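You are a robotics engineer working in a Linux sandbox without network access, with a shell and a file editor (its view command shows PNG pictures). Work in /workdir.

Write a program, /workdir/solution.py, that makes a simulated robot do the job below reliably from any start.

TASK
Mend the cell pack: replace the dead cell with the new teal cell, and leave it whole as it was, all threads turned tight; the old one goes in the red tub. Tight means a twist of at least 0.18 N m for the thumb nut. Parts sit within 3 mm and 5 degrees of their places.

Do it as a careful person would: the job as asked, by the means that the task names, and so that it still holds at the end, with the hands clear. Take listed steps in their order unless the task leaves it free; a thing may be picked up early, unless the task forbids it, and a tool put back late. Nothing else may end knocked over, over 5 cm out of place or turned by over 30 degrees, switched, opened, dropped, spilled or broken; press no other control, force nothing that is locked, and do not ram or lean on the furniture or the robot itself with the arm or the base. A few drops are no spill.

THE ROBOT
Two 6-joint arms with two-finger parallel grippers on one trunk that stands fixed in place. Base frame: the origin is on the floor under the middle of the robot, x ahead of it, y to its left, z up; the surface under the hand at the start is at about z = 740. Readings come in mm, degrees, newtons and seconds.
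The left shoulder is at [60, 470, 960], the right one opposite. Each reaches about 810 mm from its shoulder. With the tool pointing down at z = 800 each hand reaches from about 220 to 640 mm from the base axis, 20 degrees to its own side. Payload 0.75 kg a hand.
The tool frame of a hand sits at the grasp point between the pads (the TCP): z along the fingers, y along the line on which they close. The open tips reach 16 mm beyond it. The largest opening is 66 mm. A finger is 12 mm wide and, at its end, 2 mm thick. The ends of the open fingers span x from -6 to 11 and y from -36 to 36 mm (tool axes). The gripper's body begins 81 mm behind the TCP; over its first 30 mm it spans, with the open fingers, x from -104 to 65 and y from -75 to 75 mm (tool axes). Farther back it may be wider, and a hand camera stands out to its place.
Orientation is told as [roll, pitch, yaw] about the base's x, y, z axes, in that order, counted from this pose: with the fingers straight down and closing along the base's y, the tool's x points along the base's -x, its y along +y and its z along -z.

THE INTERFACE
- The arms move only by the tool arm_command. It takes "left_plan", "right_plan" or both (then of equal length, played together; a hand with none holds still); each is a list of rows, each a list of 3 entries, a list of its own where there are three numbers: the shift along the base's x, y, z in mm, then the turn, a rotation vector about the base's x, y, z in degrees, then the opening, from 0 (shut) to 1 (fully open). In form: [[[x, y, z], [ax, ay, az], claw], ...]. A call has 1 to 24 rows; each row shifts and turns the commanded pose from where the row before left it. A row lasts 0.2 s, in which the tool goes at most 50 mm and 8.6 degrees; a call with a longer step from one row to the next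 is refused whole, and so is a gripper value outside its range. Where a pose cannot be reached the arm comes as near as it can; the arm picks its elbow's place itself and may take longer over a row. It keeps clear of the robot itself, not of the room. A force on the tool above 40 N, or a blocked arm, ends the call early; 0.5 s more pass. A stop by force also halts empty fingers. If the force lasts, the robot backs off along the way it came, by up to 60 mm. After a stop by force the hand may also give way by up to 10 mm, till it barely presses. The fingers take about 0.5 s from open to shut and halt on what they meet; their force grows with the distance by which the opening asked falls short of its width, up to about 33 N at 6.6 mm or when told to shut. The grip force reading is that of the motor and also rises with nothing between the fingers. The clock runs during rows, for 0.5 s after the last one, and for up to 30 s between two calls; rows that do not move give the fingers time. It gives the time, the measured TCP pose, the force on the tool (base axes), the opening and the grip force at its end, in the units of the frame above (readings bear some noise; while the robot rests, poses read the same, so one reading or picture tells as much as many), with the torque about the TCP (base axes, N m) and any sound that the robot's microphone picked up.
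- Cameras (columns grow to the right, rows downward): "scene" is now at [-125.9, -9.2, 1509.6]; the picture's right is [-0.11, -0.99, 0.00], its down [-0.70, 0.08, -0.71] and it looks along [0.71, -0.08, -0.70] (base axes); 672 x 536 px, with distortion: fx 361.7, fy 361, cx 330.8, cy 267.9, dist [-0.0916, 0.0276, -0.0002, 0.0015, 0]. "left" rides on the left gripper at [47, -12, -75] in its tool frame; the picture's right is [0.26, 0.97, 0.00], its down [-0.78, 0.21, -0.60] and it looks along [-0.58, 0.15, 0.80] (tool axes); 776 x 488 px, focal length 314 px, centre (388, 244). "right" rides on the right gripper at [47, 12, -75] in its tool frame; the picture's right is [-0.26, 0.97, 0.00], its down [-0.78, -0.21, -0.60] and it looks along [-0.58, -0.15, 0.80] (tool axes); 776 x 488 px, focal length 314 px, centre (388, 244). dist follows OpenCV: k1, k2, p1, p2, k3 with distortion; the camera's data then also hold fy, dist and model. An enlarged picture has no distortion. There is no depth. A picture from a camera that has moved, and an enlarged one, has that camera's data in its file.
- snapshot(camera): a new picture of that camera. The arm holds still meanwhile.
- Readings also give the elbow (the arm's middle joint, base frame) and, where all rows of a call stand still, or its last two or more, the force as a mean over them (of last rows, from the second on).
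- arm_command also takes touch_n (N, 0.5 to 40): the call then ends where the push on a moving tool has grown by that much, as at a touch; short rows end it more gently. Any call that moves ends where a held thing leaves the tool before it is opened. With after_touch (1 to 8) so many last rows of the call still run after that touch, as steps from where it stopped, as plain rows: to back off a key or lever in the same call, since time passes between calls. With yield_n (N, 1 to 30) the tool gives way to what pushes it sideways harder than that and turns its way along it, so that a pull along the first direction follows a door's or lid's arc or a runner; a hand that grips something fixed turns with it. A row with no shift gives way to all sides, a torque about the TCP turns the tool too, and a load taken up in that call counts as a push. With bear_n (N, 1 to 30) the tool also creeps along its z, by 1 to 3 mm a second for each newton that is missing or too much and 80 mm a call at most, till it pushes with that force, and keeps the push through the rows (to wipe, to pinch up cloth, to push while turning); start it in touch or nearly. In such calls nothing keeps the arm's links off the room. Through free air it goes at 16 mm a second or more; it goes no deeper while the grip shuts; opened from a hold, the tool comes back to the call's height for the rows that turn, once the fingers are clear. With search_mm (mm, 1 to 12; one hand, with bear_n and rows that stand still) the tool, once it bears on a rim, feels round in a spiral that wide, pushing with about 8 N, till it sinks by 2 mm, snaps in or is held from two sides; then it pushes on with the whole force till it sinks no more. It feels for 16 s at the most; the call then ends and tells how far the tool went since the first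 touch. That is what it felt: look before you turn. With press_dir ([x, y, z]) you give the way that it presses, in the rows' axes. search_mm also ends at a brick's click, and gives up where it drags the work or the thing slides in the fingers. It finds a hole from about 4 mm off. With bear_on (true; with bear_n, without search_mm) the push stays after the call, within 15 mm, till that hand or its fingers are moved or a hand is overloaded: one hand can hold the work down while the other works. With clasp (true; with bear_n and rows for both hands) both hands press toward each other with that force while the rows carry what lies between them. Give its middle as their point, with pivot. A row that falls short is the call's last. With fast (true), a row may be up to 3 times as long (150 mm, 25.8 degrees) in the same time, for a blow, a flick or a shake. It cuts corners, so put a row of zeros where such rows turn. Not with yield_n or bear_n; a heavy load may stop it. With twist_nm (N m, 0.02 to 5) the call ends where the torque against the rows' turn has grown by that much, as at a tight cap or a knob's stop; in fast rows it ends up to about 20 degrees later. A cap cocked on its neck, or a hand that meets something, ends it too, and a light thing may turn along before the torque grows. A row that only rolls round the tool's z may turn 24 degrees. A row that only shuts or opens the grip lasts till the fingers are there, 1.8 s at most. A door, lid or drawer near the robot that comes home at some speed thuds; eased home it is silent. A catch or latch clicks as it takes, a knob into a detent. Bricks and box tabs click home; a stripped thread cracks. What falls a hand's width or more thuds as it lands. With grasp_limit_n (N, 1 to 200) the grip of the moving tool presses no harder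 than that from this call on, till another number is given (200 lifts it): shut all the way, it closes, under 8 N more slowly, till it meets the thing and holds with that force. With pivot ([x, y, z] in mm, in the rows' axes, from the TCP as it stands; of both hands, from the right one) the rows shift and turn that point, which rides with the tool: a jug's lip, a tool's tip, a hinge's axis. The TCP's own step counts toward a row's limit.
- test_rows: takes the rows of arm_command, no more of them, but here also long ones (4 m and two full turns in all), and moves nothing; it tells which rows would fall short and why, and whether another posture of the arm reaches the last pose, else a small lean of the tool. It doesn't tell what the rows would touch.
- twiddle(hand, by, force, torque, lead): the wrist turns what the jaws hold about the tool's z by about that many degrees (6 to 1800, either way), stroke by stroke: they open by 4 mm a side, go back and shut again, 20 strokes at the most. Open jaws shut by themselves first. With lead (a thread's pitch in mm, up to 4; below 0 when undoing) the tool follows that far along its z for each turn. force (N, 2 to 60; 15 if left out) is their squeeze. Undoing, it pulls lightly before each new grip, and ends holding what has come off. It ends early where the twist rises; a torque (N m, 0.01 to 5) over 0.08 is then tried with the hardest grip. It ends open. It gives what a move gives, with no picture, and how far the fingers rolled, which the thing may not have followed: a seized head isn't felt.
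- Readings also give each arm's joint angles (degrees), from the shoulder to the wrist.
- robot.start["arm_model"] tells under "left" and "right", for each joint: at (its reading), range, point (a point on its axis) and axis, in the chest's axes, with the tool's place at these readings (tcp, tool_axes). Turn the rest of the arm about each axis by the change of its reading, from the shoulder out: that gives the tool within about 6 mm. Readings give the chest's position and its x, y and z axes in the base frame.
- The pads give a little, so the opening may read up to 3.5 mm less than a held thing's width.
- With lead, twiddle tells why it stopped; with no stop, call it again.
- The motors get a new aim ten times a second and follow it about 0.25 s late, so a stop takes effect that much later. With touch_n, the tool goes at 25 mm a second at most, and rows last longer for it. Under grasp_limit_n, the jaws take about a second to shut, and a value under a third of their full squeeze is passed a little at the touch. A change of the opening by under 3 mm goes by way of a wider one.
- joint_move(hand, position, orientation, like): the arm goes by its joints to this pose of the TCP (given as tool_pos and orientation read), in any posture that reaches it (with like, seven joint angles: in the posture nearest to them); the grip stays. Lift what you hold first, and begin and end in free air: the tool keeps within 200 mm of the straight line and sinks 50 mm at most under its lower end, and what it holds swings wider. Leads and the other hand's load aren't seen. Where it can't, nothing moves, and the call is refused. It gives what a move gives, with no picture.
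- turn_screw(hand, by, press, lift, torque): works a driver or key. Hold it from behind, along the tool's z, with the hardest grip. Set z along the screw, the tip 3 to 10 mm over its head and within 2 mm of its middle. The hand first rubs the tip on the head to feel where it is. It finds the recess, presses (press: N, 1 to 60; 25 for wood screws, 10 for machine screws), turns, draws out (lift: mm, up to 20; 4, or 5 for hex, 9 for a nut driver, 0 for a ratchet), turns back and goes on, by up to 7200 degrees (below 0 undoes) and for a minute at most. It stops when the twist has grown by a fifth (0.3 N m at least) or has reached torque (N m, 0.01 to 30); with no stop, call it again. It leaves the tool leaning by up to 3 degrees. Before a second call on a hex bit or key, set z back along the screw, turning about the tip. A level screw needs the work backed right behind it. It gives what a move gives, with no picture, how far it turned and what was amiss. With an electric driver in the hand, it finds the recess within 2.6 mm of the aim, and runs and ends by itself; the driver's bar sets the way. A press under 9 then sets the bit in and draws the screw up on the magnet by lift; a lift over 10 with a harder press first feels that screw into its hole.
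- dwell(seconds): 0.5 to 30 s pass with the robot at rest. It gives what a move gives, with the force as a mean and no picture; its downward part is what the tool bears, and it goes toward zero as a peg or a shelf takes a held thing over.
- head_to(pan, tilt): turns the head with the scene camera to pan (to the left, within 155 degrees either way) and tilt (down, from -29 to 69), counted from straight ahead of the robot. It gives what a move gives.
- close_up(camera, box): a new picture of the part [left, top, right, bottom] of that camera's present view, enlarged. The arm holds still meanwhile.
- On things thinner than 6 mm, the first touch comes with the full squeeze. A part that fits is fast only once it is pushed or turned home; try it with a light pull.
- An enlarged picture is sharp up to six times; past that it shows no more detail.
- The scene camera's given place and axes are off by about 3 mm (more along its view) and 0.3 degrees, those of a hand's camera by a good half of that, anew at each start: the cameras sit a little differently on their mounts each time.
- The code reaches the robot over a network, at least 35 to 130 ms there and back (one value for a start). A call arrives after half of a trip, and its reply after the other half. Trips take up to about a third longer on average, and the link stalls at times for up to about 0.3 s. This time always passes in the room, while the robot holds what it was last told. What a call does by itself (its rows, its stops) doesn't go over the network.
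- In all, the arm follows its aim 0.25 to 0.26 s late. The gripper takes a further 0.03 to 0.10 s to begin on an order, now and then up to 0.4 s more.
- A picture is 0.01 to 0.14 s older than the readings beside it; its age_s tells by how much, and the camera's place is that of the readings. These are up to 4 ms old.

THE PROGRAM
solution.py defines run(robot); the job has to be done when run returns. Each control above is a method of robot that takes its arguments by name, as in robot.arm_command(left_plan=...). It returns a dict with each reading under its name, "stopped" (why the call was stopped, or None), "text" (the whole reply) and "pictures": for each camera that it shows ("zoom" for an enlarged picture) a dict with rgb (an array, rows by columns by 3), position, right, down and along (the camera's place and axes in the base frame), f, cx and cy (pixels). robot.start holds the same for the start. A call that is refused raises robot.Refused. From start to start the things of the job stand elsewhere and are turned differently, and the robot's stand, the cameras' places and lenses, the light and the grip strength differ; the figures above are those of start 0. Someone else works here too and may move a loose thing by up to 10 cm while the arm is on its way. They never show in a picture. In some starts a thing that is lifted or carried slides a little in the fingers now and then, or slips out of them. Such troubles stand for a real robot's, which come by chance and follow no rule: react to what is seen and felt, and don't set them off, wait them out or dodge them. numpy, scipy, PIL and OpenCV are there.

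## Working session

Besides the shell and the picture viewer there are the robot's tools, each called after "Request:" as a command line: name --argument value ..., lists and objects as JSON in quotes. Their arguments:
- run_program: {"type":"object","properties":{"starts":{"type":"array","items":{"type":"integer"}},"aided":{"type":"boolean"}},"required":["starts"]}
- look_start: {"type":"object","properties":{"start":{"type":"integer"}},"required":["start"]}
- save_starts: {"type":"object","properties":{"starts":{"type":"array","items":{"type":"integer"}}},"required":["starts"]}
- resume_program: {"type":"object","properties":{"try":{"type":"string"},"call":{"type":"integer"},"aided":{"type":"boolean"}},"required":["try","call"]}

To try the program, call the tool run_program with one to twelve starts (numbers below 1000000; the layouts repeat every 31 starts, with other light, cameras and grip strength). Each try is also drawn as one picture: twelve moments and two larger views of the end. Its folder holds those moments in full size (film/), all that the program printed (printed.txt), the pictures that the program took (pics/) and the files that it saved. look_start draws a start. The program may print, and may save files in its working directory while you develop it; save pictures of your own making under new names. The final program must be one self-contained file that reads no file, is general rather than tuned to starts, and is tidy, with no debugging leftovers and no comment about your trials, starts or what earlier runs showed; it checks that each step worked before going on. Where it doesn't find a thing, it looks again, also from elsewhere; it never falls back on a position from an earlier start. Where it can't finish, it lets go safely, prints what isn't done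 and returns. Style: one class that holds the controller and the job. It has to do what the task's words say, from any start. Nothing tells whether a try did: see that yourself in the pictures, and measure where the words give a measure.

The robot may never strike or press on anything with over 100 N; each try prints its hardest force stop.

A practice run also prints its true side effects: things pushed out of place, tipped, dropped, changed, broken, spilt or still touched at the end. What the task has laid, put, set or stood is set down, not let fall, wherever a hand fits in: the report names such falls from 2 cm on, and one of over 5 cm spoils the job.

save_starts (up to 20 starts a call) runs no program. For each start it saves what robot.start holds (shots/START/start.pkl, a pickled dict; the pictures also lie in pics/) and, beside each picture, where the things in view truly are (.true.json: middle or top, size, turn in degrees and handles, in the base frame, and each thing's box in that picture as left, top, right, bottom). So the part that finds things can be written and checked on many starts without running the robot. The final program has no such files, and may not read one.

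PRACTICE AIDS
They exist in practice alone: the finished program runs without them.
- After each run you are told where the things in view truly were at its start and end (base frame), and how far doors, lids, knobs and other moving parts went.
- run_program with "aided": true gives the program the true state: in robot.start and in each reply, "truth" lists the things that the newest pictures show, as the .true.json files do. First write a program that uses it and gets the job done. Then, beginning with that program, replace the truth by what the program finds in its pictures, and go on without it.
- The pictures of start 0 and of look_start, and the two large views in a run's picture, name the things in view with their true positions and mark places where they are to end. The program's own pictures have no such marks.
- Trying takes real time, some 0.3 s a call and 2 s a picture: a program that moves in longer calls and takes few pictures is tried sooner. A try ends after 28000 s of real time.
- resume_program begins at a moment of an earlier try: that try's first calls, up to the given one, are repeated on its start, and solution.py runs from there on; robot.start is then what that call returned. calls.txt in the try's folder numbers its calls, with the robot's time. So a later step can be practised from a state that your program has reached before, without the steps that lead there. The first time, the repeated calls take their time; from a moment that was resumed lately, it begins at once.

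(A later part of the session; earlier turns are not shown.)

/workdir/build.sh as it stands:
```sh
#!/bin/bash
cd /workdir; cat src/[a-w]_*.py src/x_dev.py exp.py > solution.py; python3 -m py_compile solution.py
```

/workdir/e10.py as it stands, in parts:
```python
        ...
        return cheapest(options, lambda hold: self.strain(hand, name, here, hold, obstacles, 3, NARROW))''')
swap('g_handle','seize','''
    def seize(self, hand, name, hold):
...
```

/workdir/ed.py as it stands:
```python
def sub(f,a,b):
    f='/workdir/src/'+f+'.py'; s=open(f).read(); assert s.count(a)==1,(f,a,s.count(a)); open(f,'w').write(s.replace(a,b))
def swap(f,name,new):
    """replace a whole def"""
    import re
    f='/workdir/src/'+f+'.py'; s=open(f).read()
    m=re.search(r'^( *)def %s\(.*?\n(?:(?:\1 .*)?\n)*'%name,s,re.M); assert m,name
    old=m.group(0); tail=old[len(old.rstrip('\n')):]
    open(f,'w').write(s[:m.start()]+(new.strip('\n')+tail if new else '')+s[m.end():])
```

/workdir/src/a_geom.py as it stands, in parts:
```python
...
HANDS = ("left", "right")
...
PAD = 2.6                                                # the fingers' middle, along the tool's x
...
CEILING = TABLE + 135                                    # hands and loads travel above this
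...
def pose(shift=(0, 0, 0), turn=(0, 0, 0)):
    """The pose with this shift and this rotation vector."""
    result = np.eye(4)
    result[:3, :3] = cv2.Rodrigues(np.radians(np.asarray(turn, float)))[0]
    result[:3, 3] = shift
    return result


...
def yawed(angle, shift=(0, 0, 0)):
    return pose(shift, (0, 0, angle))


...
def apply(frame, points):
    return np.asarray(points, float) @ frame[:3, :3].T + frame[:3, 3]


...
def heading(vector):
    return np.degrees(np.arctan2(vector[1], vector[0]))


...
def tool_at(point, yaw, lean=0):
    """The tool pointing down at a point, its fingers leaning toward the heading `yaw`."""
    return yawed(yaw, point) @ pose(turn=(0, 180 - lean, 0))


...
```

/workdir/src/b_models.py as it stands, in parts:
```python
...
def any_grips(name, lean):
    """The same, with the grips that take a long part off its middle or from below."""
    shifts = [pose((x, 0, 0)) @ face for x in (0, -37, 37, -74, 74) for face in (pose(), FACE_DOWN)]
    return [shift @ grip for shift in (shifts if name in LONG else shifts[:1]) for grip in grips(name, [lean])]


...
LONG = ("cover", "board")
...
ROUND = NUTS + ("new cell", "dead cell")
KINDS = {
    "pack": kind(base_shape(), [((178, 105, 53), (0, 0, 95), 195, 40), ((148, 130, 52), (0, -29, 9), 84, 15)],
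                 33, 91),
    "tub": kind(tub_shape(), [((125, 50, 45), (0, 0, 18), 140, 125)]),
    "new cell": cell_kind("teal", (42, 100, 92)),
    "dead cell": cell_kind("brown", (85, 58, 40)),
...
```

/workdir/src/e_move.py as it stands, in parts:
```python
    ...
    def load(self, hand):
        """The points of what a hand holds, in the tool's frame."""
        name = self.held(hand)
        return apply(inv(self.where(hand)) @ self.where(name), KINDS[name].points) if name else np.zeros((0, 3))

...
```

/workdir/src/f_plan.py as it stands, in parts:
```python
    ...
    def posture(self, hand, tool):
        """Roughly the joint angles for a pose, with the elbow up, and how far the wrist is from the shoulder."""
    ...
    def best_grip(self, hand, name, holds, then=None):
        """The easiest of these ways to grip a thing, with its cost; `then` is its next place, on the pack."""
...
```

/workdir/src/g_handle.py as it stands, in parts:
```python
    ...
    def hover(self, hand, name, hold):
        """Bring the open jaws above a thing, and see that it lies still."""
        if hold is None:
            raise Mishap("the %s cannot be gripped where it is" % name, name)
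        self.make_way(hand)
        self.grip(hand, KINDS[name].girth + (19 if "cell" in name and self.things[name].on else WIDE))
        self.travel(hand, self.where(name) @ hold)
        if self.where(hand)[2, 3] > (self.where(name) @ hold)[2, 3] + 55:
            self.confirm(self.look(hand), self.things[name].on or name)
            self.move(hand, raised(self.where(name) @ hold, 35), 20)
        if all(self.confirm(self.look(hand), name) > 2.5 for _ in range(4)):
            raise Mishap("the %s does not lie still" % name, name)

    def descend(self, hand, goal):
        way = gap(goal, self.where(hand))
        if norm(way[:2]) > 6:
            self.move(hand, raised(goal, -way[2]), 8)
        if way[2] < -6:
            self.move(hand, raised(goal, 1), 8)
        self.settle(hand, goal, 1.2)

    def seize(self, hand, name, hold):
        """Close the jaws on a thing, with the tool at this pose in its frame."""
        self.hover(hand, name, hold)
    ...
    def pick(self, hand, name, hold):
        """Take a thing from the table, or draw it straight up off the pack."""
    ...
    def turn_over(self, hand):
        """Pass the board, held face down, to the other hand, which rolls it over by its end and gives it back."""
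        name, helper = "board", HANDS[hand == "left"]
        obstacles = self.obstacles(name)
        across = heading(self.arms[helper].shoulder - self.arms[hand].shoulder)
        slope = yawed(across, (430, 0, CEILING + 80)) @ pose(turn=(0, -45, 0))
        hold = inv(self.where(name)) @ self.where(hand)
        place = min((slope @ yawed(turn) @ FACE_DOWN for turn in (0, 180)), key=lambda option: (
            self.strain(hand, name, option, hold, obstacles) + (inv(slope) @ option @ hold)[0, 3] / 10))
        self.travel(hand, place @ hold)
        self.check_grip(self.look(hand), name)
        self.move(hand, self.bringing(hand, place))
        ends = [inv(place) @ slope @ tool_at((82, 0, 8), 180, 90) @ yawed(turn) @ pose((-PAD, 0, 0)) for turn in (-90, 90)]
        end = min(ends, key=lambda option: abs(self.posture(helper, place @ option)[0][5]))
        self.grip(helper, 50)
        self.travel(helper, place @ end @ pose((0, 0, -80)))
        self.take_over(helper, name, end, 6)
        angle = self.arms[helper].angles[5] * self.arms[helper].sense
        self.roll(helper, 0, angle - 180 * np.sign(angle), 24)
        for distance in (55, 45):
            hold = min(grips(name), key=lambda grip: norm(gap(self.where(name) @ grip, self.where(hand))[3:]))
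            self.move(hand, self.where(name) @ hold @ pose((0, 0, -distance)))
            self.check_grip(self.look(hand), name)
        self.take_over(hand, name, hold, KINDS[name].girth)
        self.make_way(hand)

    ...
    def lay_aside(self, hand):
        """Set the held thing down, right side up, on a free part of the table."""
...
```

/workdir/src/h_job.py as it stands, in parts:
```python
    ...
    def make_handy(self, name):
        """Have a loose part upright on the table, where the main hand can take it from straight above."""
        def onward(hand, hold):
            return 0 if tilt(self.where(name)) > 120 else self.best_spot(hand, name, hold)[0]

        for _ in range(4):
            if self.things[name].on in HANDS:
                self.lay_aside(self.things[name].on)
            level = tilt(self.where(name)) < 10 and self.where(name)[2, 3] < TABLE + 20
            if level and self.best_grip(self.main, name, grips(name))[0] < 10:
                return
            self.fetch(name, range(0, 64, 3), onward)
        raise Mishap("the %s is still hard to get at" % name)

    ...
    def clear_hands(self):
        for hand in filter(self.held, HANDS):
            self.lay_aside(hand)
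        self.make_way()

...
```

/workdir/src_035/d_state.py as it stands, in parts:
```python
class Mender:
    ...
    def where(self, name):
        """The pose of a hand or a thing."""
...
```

```bash
cd /workdir && cut -c1-170 runs/041_start300/log.txt | head -90; cat lq fv
```

```text
  fit 320 left pack 271 0.74  [-0.   0.1 -0.1 -0.   0.1 -0.1]
  fit 320 left board 20 0.34 WIDE [ 1.8  0.6  7.2 -1.4 -0.1 -1.4]
  fit 337 left board 16 0.50  [ 0.  -0.2  0.  -0.  -0.  -0.3]
  fit 337 left board 27 0.65  [-0.7  0.2 -0.   0.  -0.  -0.3]
  fit 337 left board 143 0.91  [ 0.  -0.5 -6.6 -0.4  0.3  0.3]
  fit 337 left board 151 0.87  [-0.   0.5 -6.7  0.3 -0.4  0.3]
  fit 339 left board 21 0.62  [10.3 -3.9  1.5 -0.1 -0.3 -0.1]
  fit 339 left board 31 0.83  [-0.6  4.1  0.9  0.1  0.2 -0.1]
  fit 339 left board 73 0.96  [-0.7  3.8 -0.3  0.6 -0.1  0.3]
  fit 339 left board 81 0.97  [ 1.  -3.7 -0.4 -0.6  0.1  0.4]
  fit 339 left board 81 0.97  [ 1.  -3.7 -0.4 -0.6  0.1  0.4]
  find 339 board (None, '[378. 120. 750.] yaw -258 lean 1') 6.8s
  ! FOUND 339 board (None, [15, 37, 5], -2, 179) true [([-10, 32, 14], -2, 180)]
  fit 341 left board 102 0.79  [ 2.4  3.3 -4.3 -0.2 -0.3 -0.1]
  settle 344 1 [-0.6 -1.6 -0.1] [ 0.   0.5 -0.1  0.2 -0.2 -0.1] F 6 4
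  descend 345 left [371. 113. 780.] yaw -106 lean 10 [ 46.  41.  83.   9.  62. -65.] 0.1s
  move 346 [-13.9, 7.2, 14.7] [  0.3   7.5 -10.9   1.2   0.5   0. ] [44. 11.] 0.1s
  sweep_clear 347 [ 26.5  72.5 151.7] [415. 117. 892.] yaw -107 lean 10 0.3s
the board cannot be gripped where it is; trying again
  fit 351 left pack 404 0.90  [-0.2  0.1 -0.1 -0.   0.1 -0. ]
  fit 351 left board 30 0.45 WIDE [ -3.8   2.3 -13.4  -2.4   1.2   0.5]
  fit 356 scene board 20 0.42  [ 0.1  3.4 -2.2 -1.1  0.6  0.9]
  fit 356 scene board 16 0.35  [-0.1 -3.3 -2.3  1.  -0.5  0.9]
  fit 356 scene board 94 0.53  [ 0.3  5.1  0.2  4.   0.4 -0.9]
  fit 356 scene board 92 0.53  [-0.3 -5.1  0.2 -4.1 -0.4 -0.8]
  fit 360 scene board 14 0.33  [-0.4  4.4 -1.2  0.1  0.6  0. ]
  fit 360 scene board 13 0.33  [ 0.4 -4.  -1.6  0.2 -0.5  0.1]
  fit 360 scene board 88 0.53  [ 0.   5.3 -0.2  4.   0.2 -0.5]
  fit 360 scene board 85 0.52  [-0.  -5.3 -0.2 -3.9 -0.3 -0.5]
  fit 364 scene board 13 0.32  [ 1.1  4.6 -0.9 -0.8  0.3  0.4]
  fit 364 scene board 14 0.34  [-1.  -4.5 -1.   0.6 -0.2  0.4]
  fit 364 scene board 160 0.70  [ 5.8  3.7 -1.2  5.9 -0.5  0.5]
  fit 364 scene board 88 0.53  [-0.5 -4.1 -0.7 -4.3 -0.4 -0.2]
  fit 366 left board 33 0.62  [ 0.8  3.6 -0.4  0.1 -0.1  0.5]
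  fit 366 left board 34 0.64  [-0.7 -3.5 -0.6 -0.2  0.1  0.5]
  fit 366 left board 74 0.63  [ 0.5  4.1  0.1  0.  -0.1 -0. ]
  fit 366 left board 76 0.65  [-0.6 -4.  -0.  -0.1  0.2  0. ]
  fit 366 left board 74 0.63  [ 0.5  4.1  0.1  0.  -0.1 -0. ]
  find 366 board (None, '[411. 143. 750.] yaw -75 lean 0') 16.3s
  ! FOUND 366 board (None, [0, 74, 5], -179, 180) true [([-1, 72, 5], 1, 180)]
  fit 368 left board 122 0.77  [-0.1 -0.7 -0.3 -0.5  0.5 -0.1]
  settle 371 1 [-0.5 -1.4  1. ] [ 0.3  0.4  1.   0.2 -0.2 -0.3] F 6 4
  descend 372 left [395. 136. 769.] yaw -76 lean 20 [ 39.  47.  76.  16.  71. -45.] 0.1s
  move 373 [-14.8, 8.6, 5.9] [ 0.4  1.  -1.2  0.2  0.1 -0.1] [20.  5.] 0.0s
  sweep_clear 374 [  4.1  79.1 149.5] [416. 140. 890.] yaw -76 lean 20 0.3s
the board cannot be gripped where it is; trying again
  fit 378 left pack 405 0.91  [ 0.  -0.  -0.1 -0.   0.  -0.1]
  fit 378 left board 24 0.42 WIDE [ -5.2   1.2 -10.8  -1.4   1.3   0.5]
  fit 383 scene board 59 0.76  [-0.2  3.8 -1.9 -0.3 -0.1  0.4]
  fit 383 scene board 27 0.45  [ 0.2 -4.3 -1.6  1.5 -0.2  1.4]
  fit 383 scene board 86 0.50  [-0.1  4.3 -0.  -0.3  0.2 -0.5]
  fit 383 scene board 83 0.56  [ 0.1 -4.3 -0.  -0.4 -0.3 -0.5]
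  fit 385 left board 11 0.62  [-0.   0.1 -0.8  0.1 -0.5 -0.7]
  fit 385 left board 10 0.47  [-0.6 -0.7 -0.4 -0.2  0.3 -0.5]
  fit 385 left board 156 0.86  [ 1.1  5.1 -0.3 -0.  -0.3 -0.3]
  fit 385 left board 165 0.89  [-1.1 -5.2 -0.1 -0.1  0.5 -0.3]
  fit 385 left board 156 0.86  [ 1.1  5.1 -0.3 -0.  -0.3 -0.3]
  find 385 board (None, '[430. 147. 750.] yaw -75 lean 0') 7.6s
  ! FOUND 385 board (None, [1, 94, 5], -179, 180) true [([1, 91, 5], 1, 180)]
  fit 387 left board 56 0.65  [ 0.1 -1.1 -0.5  0.2  0.2 -0.1]
  settle 390 1 [ 0.2 -1.3 -0. ] [ 0.2 -0.4  0.1  0.4 -0.1  0. ] F 6 1
  descend 391 left [412. 141. 770.] yaw -46 lean 10 [ 40.  44.  79.   8.  63. -11.] 0.1s
  move 392 [-12.2, 8.9, 5.8] [ 0.6  1.1 -1.2  0.1  0.1  0.1] [3. 1.] 0.0s
  sweep_clear 393 [  3.9  78.7 151.1] [416. 140. 891.] yaw -46 lean 10 0.2s
the board cannot be gripped where it is; trying again
  fit 399 scene board 25 0.47  [-0.1  3.1 -2.9  1.   0.2  1.6]
  fit 399 scene board 11 0.30  [-0.1 -5.4 -2.4  0.9 -0.6  2.4]
  fit 399 scene board 83 0.51  [ 0.4  3.8 -0.6 -1.6  0.1 -0.7]
  fit 399 scene board 62 0.47  [-0.2 -4.3 -0.3 -0.8 -0.3 -0.8]
  fit 403 scene board 24 0.64  [-0.1  3.6 -1.9 -0.3  0.1  1. ]
  fit 403 scene board 23 0.46  [ 0.2 -4.4 -2.   1.1 -0.2  1.4]
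  fit 403 scene board 46 0.45  [ 0.   4.2 -0.2  2.   0.5 -0.5]
  fit 403 scene board 59 0.45  [-0.  -3.8 -0.3 -1.  -0.4 -0.6]
  fit 406 left board 13 0.59  [ 0.3  0.9 -0.8  0.  -0.5 -0.6]
  fit 406 left board 16 0.66  [-0.5 -3.  -0.7  0.1  0.4  0.7]
  fit 406 left board 181 0.92  [ 1.2  4.7 -0.  -0.3 -0.7 -0.1]
  fit 406 left board 189 0.97  [-1.3 -4.7  0.   0.2  0.8 -0.1]
  fit 406 left board 181 0.92  [ 1.2  4.7 -0.  -0.3 -0.7 -0.1]
  find 406 board (None, '[432. 146. 750.] yaw -75 lean 1') 7.3s
  ! FOUND 406 board (None, [2, 96, 5], -179, 179) true [([2, 94, 5], 1, 180)]
  fit 408 left board 20 0.43  [-0.3 -0.4  0.1  0.   0.5 -0.2]
  fit 409 scene board 21 0.41  [-1.  -0.7  0.3  0.4  0.5 -0.1]
the board is not where it was; trying again
  fit 414 scene board 28 0.55  [ 0.4  3.1 -2.8  1.   0.3  1.5]
  fit 414 scene board 17 0.38  [-0.5 -4.1 -2.1  0.7 -0.2  1.9]
  fit 414 scene board 148 0.63  [ 0.6  5.  -0.3  3.4  0.3 -0.7]
  fit 414 scene board 78 0.51  [-0.6 -4.3 -0.3 -0.5 -0.3 -0.9]
  fit 416 left board 11 0.63  [ 1.4  0.7 -0.6  0.2 -0.2 -0.3]
  fit 416 left board 13 0.77  [-1.3 -0.6 -0.4 -0.1  0.3 -0.5]
  fit 416 left board 182 0.93  [ 2.   4.9 -0.1  0.1 -0.9 -0.3]
#!/bin/bash
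# condensed log: repeated fits of one call on one line
./lg $1 | awk '$1=="fit"{ if($2==c){ if(n==0)printf " |"; n++; for(i=5;i<=NF;i++) if($i ~ /^[01]\.[0-9][0-9]$/){printf " %s/%s", $(i-1), $i; break}; next} c=$2; n=0} {printf "\n%s", $0} END{print ""}' | grep -v "^ settle"
#!/usr/bin/env python3
# fv RUN cols scale START:CALL[name]...
import sys,glob,re; sys.path.insert(0,'/workdir')
from mont import *
fs=[];L=[]
for a in sys.argv[4:]:
    s,c,n=re.match(r'(\d+):(\d+)(.*)',a).groups(); d='/workdir/runs/%03d_start%s'%(int(sys.argv[1]),s)
    if n=='raw':
        p=pickle.load(open(d+'/views/%04d.pkl'%int(c),'rb'))[1]; fs.append(cv2.imdecode(p['rgb'],1)); L.append(a); continue
    g=sorted(glob.glob(d+'/fits/%04d_*%s*'%(int(c),n)))
    if g: fs.append(g[0]); L.append(a)
    else: print('none',a)
montage(fs,'/tmp/a.png',int(sys.argv[2]),float(sys.argv[3]),L)
```

```bash
cd /workdir && ./lq 042_start306 | cut -c1-200 | head -60
```

```text
ls: cannot access '/workdir/runs/034_startstart306': No such file or directory
sed: can't read /log.txt: No such file or directory
```

```bash
cd /workdir && ./lq 041_300 | cut -c1-160 | tail -22; echo; ./lq 042_306 | cut -c1-200 | head -60; ./fv 41 3 0.62 300:406board 300:408board 300:409board 300:387board 300:408raw 300:409raw
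```

```text
ls: cannot access '/workdir/runs/033_start300': No such file or directory
sed: can't read /log.txt: No such file or directory
ls: cannot access '/workdir/runs/034_start306': No such file or directory
sed: can't read /log.txt: No such file or directory
```

View /tmp/a.png

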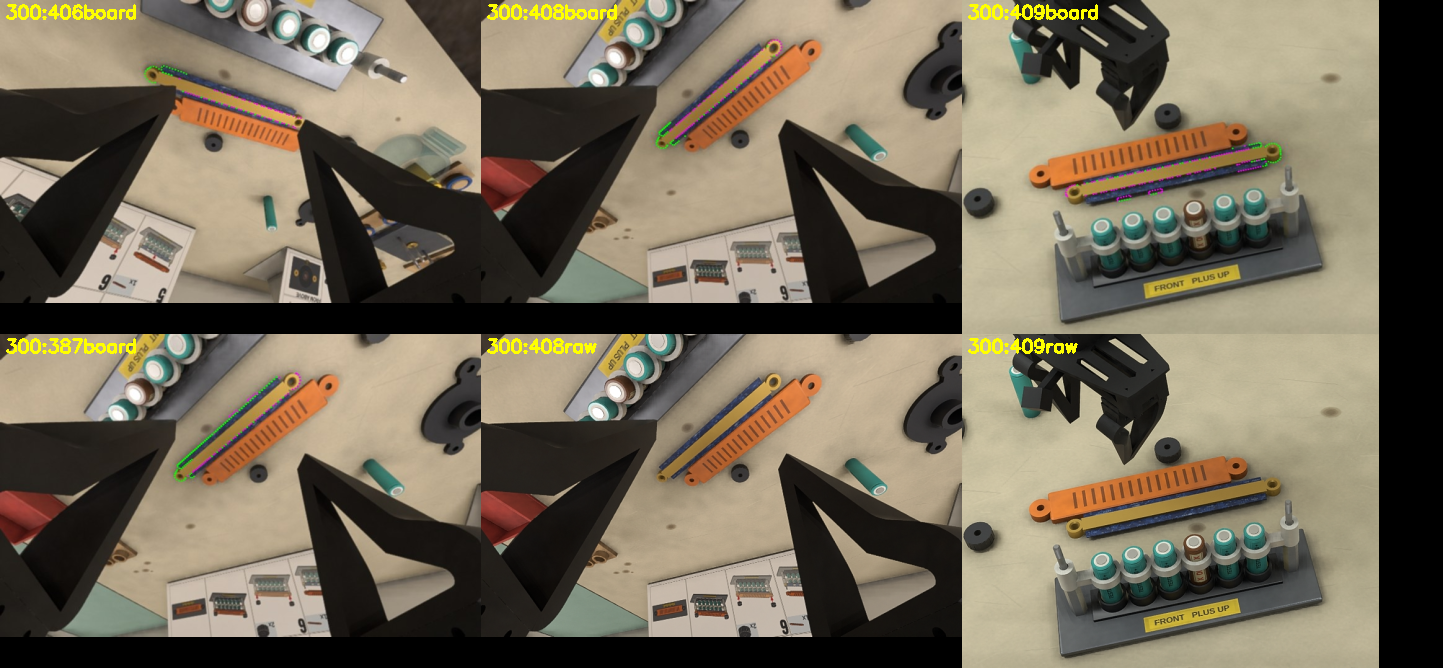

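```bash
cd /workdir && cat > e11.py <<'EOF'
from ed import *
sub('g_handle','''        if hold is None:
            self.sweep_clear(self.main, name)
        self.pick(hand, name, hold)

    def sweep_clear(self, hand, name):
        """Sweep a part that lies against the pack away from it: the shut fingertips push it, or ride on it and drag it."""
''','''        if hold is None:
            self.make_room(self.main, name)
        self.pick(hand, name, hold)

    def make_room(self, hand, name):
        """Lay aside a loose part that crowds this one, or else sweep this one clear of the pack."""
        own = cKDTree(apply(self.where(name), KINDS[name].points))
        for other in LONG + ROUND:
            loose = other != name and other in self.things and self.things[other].on is None
            if loose and own.query(apply(self.where(other), KINDS[other].points))[0].min() < 55:
                hold = self.best_grip(hand, other, any_grips(other, 0))[1]
                if hold is not None:
                    self.reserved[name] = self.where(other)
                    self.pick(hand, other, hold)
                    self.lay_aside(hand)
                    return
        self.sweep_clear(hand, name)

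    def sweep_clear(self, hand, name):
        """Sweep a part away from the pack: the shut fingertips push it, or ride on it and drag it."""
''')
sub('g_handle','''        across = heading(self.arms[helper].shoulder - self.arms[hand].shoulder)
        slope = yawed(across, (430, 0, CEILING + 80))''','''        bearing = heading(self.arms[helper].shoulder - self.arms[hand].shoulder)
        slope = yawed(bearing, (430, 0, CEILING + 80))''')
sub('g_handle','''        ends = [inv(place) @ slope @ tool_at((82, 0, 8), 180, 90) @ yawed(turn) @ pose((-PAD, 0, 0)) for turn in (-90, 90)]
        end = min(ends, key=lambda option: abs(self.posture(helper, place @ option)[0][5]))
''','''        end = inv(place) @ slope @ tool_at((82, 0, 8), 180, 90)
        end = min((end @ yawed(turn) @ pose((-PAD, 0, 0)) for turn in (-90, 90)),
                  key=lambda option: abs(self.posture(helper, place @ option)[0][5]))
''')
sub('h_job','''            if self.things[name].on in HANDS:
                self.lay_aside(self.things[name].on)
            level''','''            for hand in filter(self.held, HANDS):
                self.lay_aside(hand)
            level''')
EOF
python3 e11.py && ./build.sh && ./lq 42_306 | cut -c1-200 | head -50
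```

```text
 fit 352 left pack 232 0.74 [-0.2 0.2 -0. 0. 0. 0.] | 15/0.41
 fit 357 scene board 18 0.40 [-0.8 2.5 1.1 -2.3 0.9 -0.1] | 45/0.81 17/0.27 17/0.29
 fit 359 left board None | 28/0.85 3/0.19 3/0.19 28/0.85
 find 359 board (None, '[422. 163. 742.] yaw -71 lean 2') 6.3s
 ! FOUND 359 board (None, [41, -23, 7], 0, 2) true [([37, -29, 14], 1, 3)]
 fit 361 left board 41 1.00 WIDE [2.5 -1.7 0.4 0.4 0.2 0.6]
 descend 364 left [418. 157. 780.] yaw -40 lean 10 [45. 37. 92. -14. 49. 15.] 0.0s
 move 365 [8.3, -9.7, -4.9] [-0.8 -0.1 -1.7 -0. 0.1 0.1] [-42. -15.] 0.1s
 sweep_clear 366 [46.4 -72.7 152.4] [377. 142. 892.] yaw -41 lean 10 0.3s
the board cannot be gripped where it is; trying again
 fit 370 left pack 345 0.88 [-0. 0.1 0.1 0. -0. 0.] | 18/0.36
 fit 375 scene board 22 0.35 [0. 4.1 -0. -2.1 0.3 1.] | 32/0.43 12/0.19 16/0.22
 fit 379 scene board 22 0.34 [3.4 3.6 0. -1.9 0.2 1.2] | 31/0.42 11/0.18 13/0.20
 fit 383 scene board 37 0.53 [25.2 0.3 -5.2 0.2 -2. 1.9] | 89/0.74 17/0.22 15/0.21
 fit 385 left board 19 0.47 [19.5 3.8 1.3 -0.2 -0.4 0.6] | 48/0.72 12/0.32 21/0.30 48/0.72
 find 385 board (None, '[400. 151. 740.] yaw -71 lean 1') 14.6s
 ! FOUND 385 board (None, [46, -48, 5], 0, 1) true [([42, -52, 7], 1, 22)]
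 fit 387 left board 76 0.77 [0. -0.3 0.8 0.6 -0.2 0.2]
 descend 392 left [420. 155. 780.] yaw -40 lean 10 [45. 37. 92. -14. 49. 15.] 0.1s
 move 393 [9.2, -9.5, -1.9] [-3.4 0.5 -6.3 0.5 0.9 -0.3] [-42. -15.] 0.1s
 sweep_clear 394 [51.5 -70.5 151.8] [380. 138. 892.] yaw -40 lean 11 0.3s
the board cannot be gripped where it is; trying again
 fit 398 left pack 357 0.90 [-0.1 0.1 -0.1 -0. 0. -0.] | 25/0.41
 fit 403 scene board 84 0.62 [0.3 0.1 0.1 -6. -0.5 0.1] | 133/0.79 45/0.35 51/0.37
 fit 405 left board 58 0.71 [0.7 0.3 -0. -0.2 0. -0.3] | 104/0.94 34/0.40 37/0.42 104/0.94
 find 405 board (None, '[383. 144. 740.] yaw -70 lean 0') 8.3s
 ! FOUND 405 board (None, [46, -66, 5], 0, 0) true [([43, -68, 5], 1, 0)]
 fit 407 left board 135 0.88 [0.5 -0.1 -0.2 -0.2 0.1 -0.]
 descend 410 left [402. 147. 778.] yaw -71 lean 10 [48. 36. 93. -15. 49. -12.] 0.1s
 move 411 [10.8, -10.3, -4.1] [-0.5 -0.4 -2.6 0.4 0.4 0.1] [-28. -10.] 0.1s
 sweep_clear 412 [49. -77.5 151.] [373. 138. 891.] yaw -71 lean 10 0.3s
the board cannot be gripped where it is; trying again
 fit 416 left pack 347 0.89 [0.1 -0.4 -0.1 -0.1 0. -0.] | 26/0.41
 fit 421 scene board 64 0.62 [0.3 -0.4 0. -1.2 -0.1 -0.2] | 95/0.79 35/0.37 41/0.40
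 fit 423 left board 39 0.68 [0.1 0.3 -0.1 -0.1 0. -0.3] | 64/0.87 31/0.51 28/0.42 64/0.87
 find 423 board (None, '[361. 135. 740.] yaw -69 lean 0') 6.7s
 ! FOUND 423 board (None, [48, -90, 5], 2, 0) true [([44, -93, 5], 3, 0)]
 fit 425 left board 83 0.84 [0.3 -0.2 -0.2 -0. 0. 0.1]
 best_spot 425 left board 3.6 [290. 10. 740.] yaw -90 lean 0 0.4s
 best_spot 425 left board 3.9 [290. -20. 740.] yaw -90 lean 0 0.5s
 best_spot 425 left board 4.6 [290. -35. 740.] yaw -90 lean 0 0.4s
 best_spot 425 left board 4.9 [290. -35. 740.] yaw -90 lean 0 0.4s
 best_spot 425 left board 5.6 [290. -35. 740.] yaw -90 lean 0 0.3s
 best_spot 425 left board 6.6 [290. -35. 740.] yaw -90 lean 0 0.3s
 fit 428 left board 96 0.92 [0.1 0.1 -0. 0. -0.1 0.]
 fit 430 left board 127 0.88 [0.1 -0.1 0.3 -0.1 0.1 -0.]
 descend 433 left [334. 203. 759.] yaw -69 lean 0 [45. 29. 113. -3. 39. -21.] 0.0s
 ! 435 arm_command stopped in row 1 (left hand): the force on the tool passed its limit at 40 N (the readings are from after the stop); the commanded pose is now the meas
the left arm was stopped in row 1 (left hand): the force on the tool passed its limit at 40 N (the readings are from after the stop); the commanded pose is now the measur
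```

Request:
resume_program --try "039_start300" --call 318 --aided true

```text
start 300: the program ran to its end; ended at 980 s after 198 calls; force stops 0; side effects: none; picture: runs/043_start300/film.png
truly, at the start (base frame, mm): cell pack base middle [377.0, 39.0, 794.0], turned -76.0 degrees; teal cell middle [361.0, 102.0, 785.0], turned -76.0 degrees; teal cell middle [367.0, 77.0, 785.0], turned -76.0 degrees; teal cell middle [373.0, 52.0, 785.0], turned -76.0 degrees; teal cell middle [548.0, -15.0, 772.0], turned -95.0 degrees; teal cell middle [386.0, 1.0, 785.0], turned -76.0 degrees; teal cell middle [392.0, -24.0, 785.0], turned -76.0 degrees; cell spacer middle [376.0, 39.0, 805.0], turned -76.0 degrees; charge board middle [376.0, 39.0, 823.0], turned -76.0 degrees; pack cover middle [377.0, 39.0, 832.0], turned -76.0 degrees; thumb nut middle [353.0, 132.0, 844.0], turned -76.0 degrees; thumb nut middle [400.0, -54.0, 844.0], turned -76.0 degrees; dead cell middle [380.0, 27.0, 785.0], turned -76.0 degrees; red tub top [382.0, -228.0, 744.0], turned -90.0 degrees; reject tub middle [382.0, -228.0, 757.0], turned -90.0 degrees; cell holder middle [537.0, -228.0, 750.0], turned -90.0 degrees
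truly, at the end (base frame, mm): cell pack base middle [336.0, 126.0, 794.0], turned -76.0 degrees; teal cell middle [321.0, 189.0, 785.0], turned -76.0 degrees; teal cell middle [327.0, 164.0, 785.0], turned -76.0 degrees; teal cell middle [333.0, 138.0, 785.0], turned -76.0 degrees; teal cell middle [558.0, 310.0, 772.0], turned 9.0 degrees; teal cell middle [345.0, 88.0, 785.0], turned -76.0 degrees; teal cell middle [352.0, 63.0, 785.0], turned -76.0 degrees; cell spacer middle [337.0, 126.0, 805.0], turned -76.0 degrees; charge board middle [302.0, -33.0, 745.0], turned -75.0 degrees; pack cover middle [516.0, 234.0, 744.0], turned -45.0 degrees; thumb nut middle [498.0, 160.0, 747.0], turned -19.0 degrees; thumb nut middle [393.0, 326.0, 747.0], turned -110.0 degrees; dead cell middle [339.0, 113.0, 785.0], turned -76.0 degrees; red tub top [382.0, -228.0, 744.0], turned -90.0 degrees; reject tub middle [382.0, -228.0, 757.0], turned -90.0 degrees; cell holder middle [537.0, -228.0, 750.0], turned -90.0 degrees
```

```bash
cd /workdir && ./lq 43_300 | grep -v "^ fit" | cut -c1-150 | head -60; grep -n "settle" runs/042_start306/log.txt | cut -c1-150; sed -n '/^ *42[5-9]\|^ *43[0-9]/p' runs/042_start306/calls.txt | cut -c1-200;  ./lq 42_306 | cut -c1-200 | tail -22; ./fv 42 3 0.6 306:425board 306:428board 306:430board
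```

```text
 find 339 board (None, '[378. 120. 750.] yaw -258 lean 1') 6.8s
 ! FOUND 339 board (None, [14, 37, 5], -2, 179) true [([-10, 32, 14], -2, 180)]
 descend 347 left [423. 174. 758.] yaw -76 lean 0 [39. 40. 89. -1. 51. -37.] 0.0s
 seize 349 32.7 33.0 0.6s
 best_spot 351 left cover 1.2 [515. 235. 740.] yaw -45 lean 0 0.7s
the board cannot be gripped where it is; trying again
 find 383 board (None, '[378. 121. 750.] yaw -258 lean 1') 7.0s
 ! FOUND 383 board (None, [13, 38, 5], -2, 179) true [([-10, 31, 14], -2, 180)]
the board is not where it was; trying again
 find 406 board (None, '[379. 120. 750.] yaw -258 lean 1') 5.6s
 ! FOUND 406 board (None, [15, 37, 5], -2, 179) true [([-10, 31, 14], -2, 180)]
the board is not where it was; trying again
 find 429 board (None, '[378. 123. 751.] yaw -258 lean 1') 5.6s
 ! FOUND 429 board (None, [12, 37, 6], -1, 179) true [([-10, 31, 14], -2, 180)]
the board is not where it was; trying again
 find 452 board (None, '[379. 120. 750.] yaw -258 lean 1') 6.4s
 ! FOUND 452 board (None, [14, 37, 5], -1, 179) true [([-10, 31, 14], -2, 180)]
 descend 458 left [375. 116. 778.] yaw -76 lean 20 [42. 45. 77. 17. 70. -41.] 0.1s
 move 459 [-16.3, 7.2, 14.8] [1.4 7.8 -10.4 1.1 -0. -0.2] [44. 11.] 0.1s
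 sweep_clear 460 [25.3 75. 150.2] [418. 118. 890.] yaw -76 lean 20 0.3s
the board cannot be gripped where it is; trying again
 find 471 board (None, '[409. 141. 750.] yaw -256 lean 2') 9.0s
 ! FOUND 471 board (None, [1, 72, 5], 0, 178) true [([0, 69, 5], 0, 180)]
 descend 480 left [407. 142. 759.] yaw -76 lean 9 [41. 39. 94. 9. 43. -42.] 0.0s
 seize 483 27.3 33.3 0.6s
 take_over 495 right 7.6 [37. 22. 77. 42. 58. 20.] 0.1s
 roll 496 [193.4 50.3 280.6] J6 -159 Mz 0.29 o 7.6 0.0s
 take_over 504 left 26.8 [40. 35. 60. 31. 66. 122.] 0.1s
 best_spot 506 left board 19.4 [305. -35. 740.] yaw -75 lean 0 0.4s
 truth charge board [302.0, -33.0, 745.0] -75.0 0 [740.0, 750.0]
MARK end 516 t 979.4
cpu 57.477061883
15:  settle 364 0 [-0.1 -0.   0.1] [-0.1 -0.   0.1 -0.3 -0.1  0.1] F 5 5
42:  settle 390 2 [ 1.6 -0.1 -0.3] [-0.6  0.  -0.3 -0.1  0.1  0.1] F 6 4
61:  settle 410 0 [-0.   0.9 -0.6] [-0.   0.9 -0.6 -0.3 -0.1 -0.2] F 6 6
88:  settle 431 2 [ 1.1  0.2 -1.2] [ 0.7  0.6 -1.2 -0.2  0.2  0.2] F 11 3
101:  settle 446 1 [ 2.2 -0.1 -1.2] [ 0.5  0.1 -0.8  0.1  0.3 -0.1] F 5 4
108:  settle 456 0 [ 0.5 -2.6  1.6] [ 0.5 -2.6  1.6 -0.6 -0.3  0.2] F 4 4
425 964.7 s snapshot
426 970.4 s arm_command
427 972.2 s arm_command
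428 972.3 s snapshot
429 974.9 s arm_command
430 975.0 s snapshot
431 977.5 s arm_command
432 978.9 s arm_command
433 980.4 s arm_command
434 982.0 s arm_command
435 983.0 s arm_command
436 984.2 s arm_command
437 987.1 s arm_command
438 989.1 s arm_command
439 990.7 s arm_command
 descend 433 left [334. 203. 759.] yaw -69 lean 0 [45. 29. 113. -3. 39. -21.] 0.0s
 ! 435 arm_command stopped in row 1 (left hand): the force on the tool passed its limit at 40 N (the readings are from after the stop); the commanded pose is now the meas
the left arm was stopped in row 1 (left hand): the force on the tool passed its limit at 40 N (the readings are from after the stop); the commanded pose is now the measur
 fit 440 left board 84 0.85 [0.7 -1.1 -0.1 0. -0.1 1.1]
 best_spot 440 left board 3.6 [290. 10. 740.] yaw -90 lean 0 0.3s
 best_spot 440 left board 3.9 [290. -20. 740.] yaw -90 lean 0 0.3s
 best_spot 440 left board 4.6 [290. -35. 740.] yaw -90 lean 0 0.4s
 best_spot 440 left board 4.9 [290. -35. 740.] yaw -90 lean 0 0.4s
 best_spot 440 left board 5.6 [290. -35. 740.] yaw -90 lean 0 0.4s
 best_spot 440 left board 6.6 [290. -35. 740.] yaw -90 lean 0 0.4s
 fit 443 left board 89 0.90 [0.3 -0.3 0. -0. 0. 0.3]
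 fit 445 left board 130 0.90 [-0.1 -0.2 0.2 0. 0. -0.]
 descend 447 left [331. 202. 759.] yaw -67 lean 1 [45. 28. 114. -3. 39. -19.] 0.0s
 fit 450 left board 128 0.86 [1.8 -0.5 0.5 0.1 0.3 1.4]
 seize 450 27.3 32.7 2.2s
 fit 452 left board 170 0.87 [0.3 -0.2 -0.2 -0.4 -0.2 -0.1]
 best_spot 452 left board 3.4 [290. 10. 740.] yaw -90 lean 0 0.3s
 fit 455 left board 196 0.92 [-0. -0. -0.4 0.4 0.3 -0.1]
 fit 461 left board 147 0.82 [-0.4 -0.3 -0.1 0. 0. -0.1]
 truth charge board [287.0, 13.0, 745.0] -89.0 0 [740.0, 750.0]
MARK end 461 t 1024.8
cpu 59.591320446
```

View /tmp/a.png

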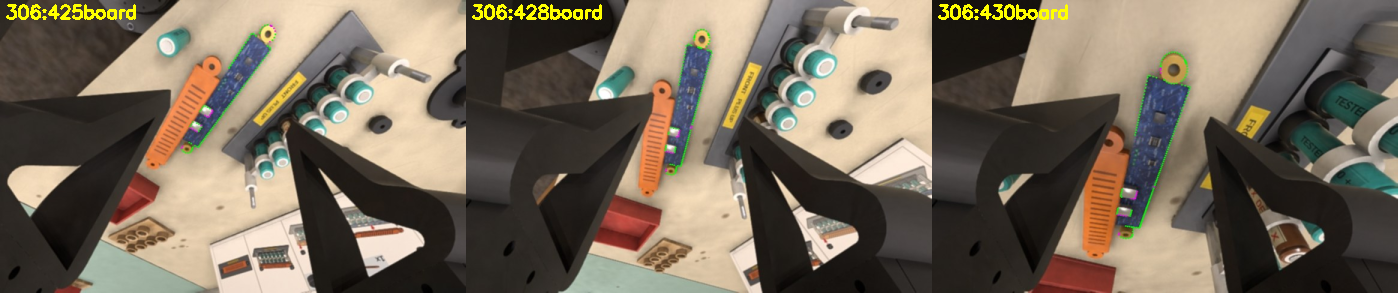

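```bash
cd /workdir && sed -n '/def seize/,/def pick/p' src_035/g_handle.py; sed -n '/^def grips/,/^def /p' src_035/b_models.py; grep -n '"board": kind' -A1 src_035/b_models.py; python3 - <<'EOF'
import pickle,numpy as np
np.set_printoptions(precision=2,suppress=True,linewidth=200)
for n,h,mode,k,aim,ang,off in pickle.load(open('runs/042_start306/moves.pkl','rb')):
    if 431<=n<=436 or 446<=n<=449: print(n,mode,k,aim,ang,aim-ang)
EOF
```

```text
    def seize(self, hand, name, hold):
        """Close the jaws on a thing, with the tool at this pose in its frame."""
        self.hover(hand, name, hold)
        self.descend(hand, self.where(name) @ hold)
        if abs(self.grip(hand, 0) - KINDS[name].girth) > 3.5:
            raise Mishap("the jaws have missed the %s" % name, name)
        if self.things[name].on is None:
            view = self.look(hand)
            if not self.check_grip(view, name):
                raise Mishap("the %s has moved before the jaws shut" % name, name)
            if name == "new cell" and tilt(self.where(name)) > 45:
                self.check_poles(view, name)

    def pick(self, hand, name, hold):
def grips(name, leans=(0,), step=None):
    """The tool's poses, in a thing's frame, that grip it with the fingers leaning by these angles."""
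    pinch = KINDS[name].pinch
    slope = -1 / 8 if "cell" in name else 1 / 30
    return [tool_at((0, 0, pinch + slope * abs(lean)), yaw, lean) @ pose((-1.5 * ("cell" in name), 0, -10))
            for lean in leans for yaw in range(0, 360, step or KINDS[name].step)]


def cell_kind(colour, look):
116:    "board": kind(board_shape(), [((42, 52, 85), (0, 0, 4), 174, 28)], 27.3, 4.5),
117-    "cover": kind(cover_shape(), [((178, 105, 53), (0, 0, 5), 210, 40)], 33, 7.5),
431 None 5 [ 44.41  28.67 112.62  -2.16  38.6  -21.62] [ 44.7   28.58 113.34  -2.32  39.3  -21.62] [-0.3   0.09 -0.72  0.16 -0.7  -0.01]
432 settle 4 [ 44.74  27.67 113.16  -2.82  38.52 -20.74] [ 44.81  28.62 113.28  -2.9   38.9  -20.39] [-0.08 -0.96 -0.12  0.08 -0.38 -0.36]
433 settle 4 [ 44.86  27.7  113.1   -2.85  39.05 -20.96] [ 44.84  28.6  113.31  -2.77  39.19 -21.08] [ 0.02 -0.89 -0.21 -0.09 -0.14  0.12]
434 None 5 [ 44.41  29.66 113.05  -2.13  37.66 -21.64] [ 44.68  29.05 113.33  -2.42  38.25 -21.63] [-0.27  0.61 -0.27  0.29 -0.58 -0.01]
436 None 2 [ 45.01  28.13 113.21  -1.3   38.09 -21.79] [ 44.91  29.05 113.41  -1.7   38.23 -21.7 ] [ 0.1  -0.92 -0.2   0.4  -0.14 -0.1 ]
446 None 5 [ 45.23  28.54 113.7   -2.35  38.43 -19.78] [ 45.19  28.34 113.82  -2.09  38.92 -20.01] [ 0.04  0.2  -0.12 -0.26 -0.5   0.23]
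447 settle 4 [ 45.24  27.35 113.52  -2.8   37.91 -18.98] [ 45.19  28.41 113.8   -2.62  38.5  -19.2 ] [ 0.05 -1.06 -0.28 -0.18 -0.6   0.22]
448 None 5 [ 44.93  29.48 112.66  -2.25  37.47 -19.75] [ 45.    28.89 113.72  -2.47  38.19 -20.  ] [-0.07  0.59 -1.05  0.22 -0.72  0.25]
449 None 2 [ 44.93  29.48 112.66  -2.25  37.47 -19.75] [ 45.38  29.   113.51  -2.13  38.32 -19.74] [-0.45  0.48 -0.84 -0.11 -0.85 -0.01]
```

```bash
cd /workdir && ./lq 43_300 | grep -A8 "^ fit 381" | cut -c1-150;  ./fv 43 3 0.6 300:381board 300:383board 300:385board
```

```text
 fit 381 left board 16 0.50 [0. -0.2 0. 0. -0. -0.2] | 27/0.64 158/0.90 157/0.88
 fit 383 left board 19 0.58 [-0.3 -4.5 0.8 -0. -0.1 -0.1] | 32/0.83 71/0.95 75/0.94 75/0.94
 find 383 board (None, '[378. 121. 750.] yaw -258 lean 1') 7.0s
 ! FOUND 383 board (None, [13, 38, 5], -2, 179) true [([-10, 31, 14], -2, 180)]
 fit 385 left board 145 0.89 WIDE [-22.1 3.8 -5.2 -0.5 1.1 0.2]
the board is not where it was; trying again
 fit 387 left pack 266 0.73 [-0. 0.1 -0. -0. 0. -0.] | 21/0.35
 fit 404 left board 16 0.50 [0. -0.2 0. 0. -0. -0.3] | 24/0.59 144/0.92 142/0.91
 fit 406 left board 22 0.64 [3.2 -4.3 0.6 0.1 0.2 -0.5] | 32/0.84 70/0.94 78/0.95 78/0.95
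```

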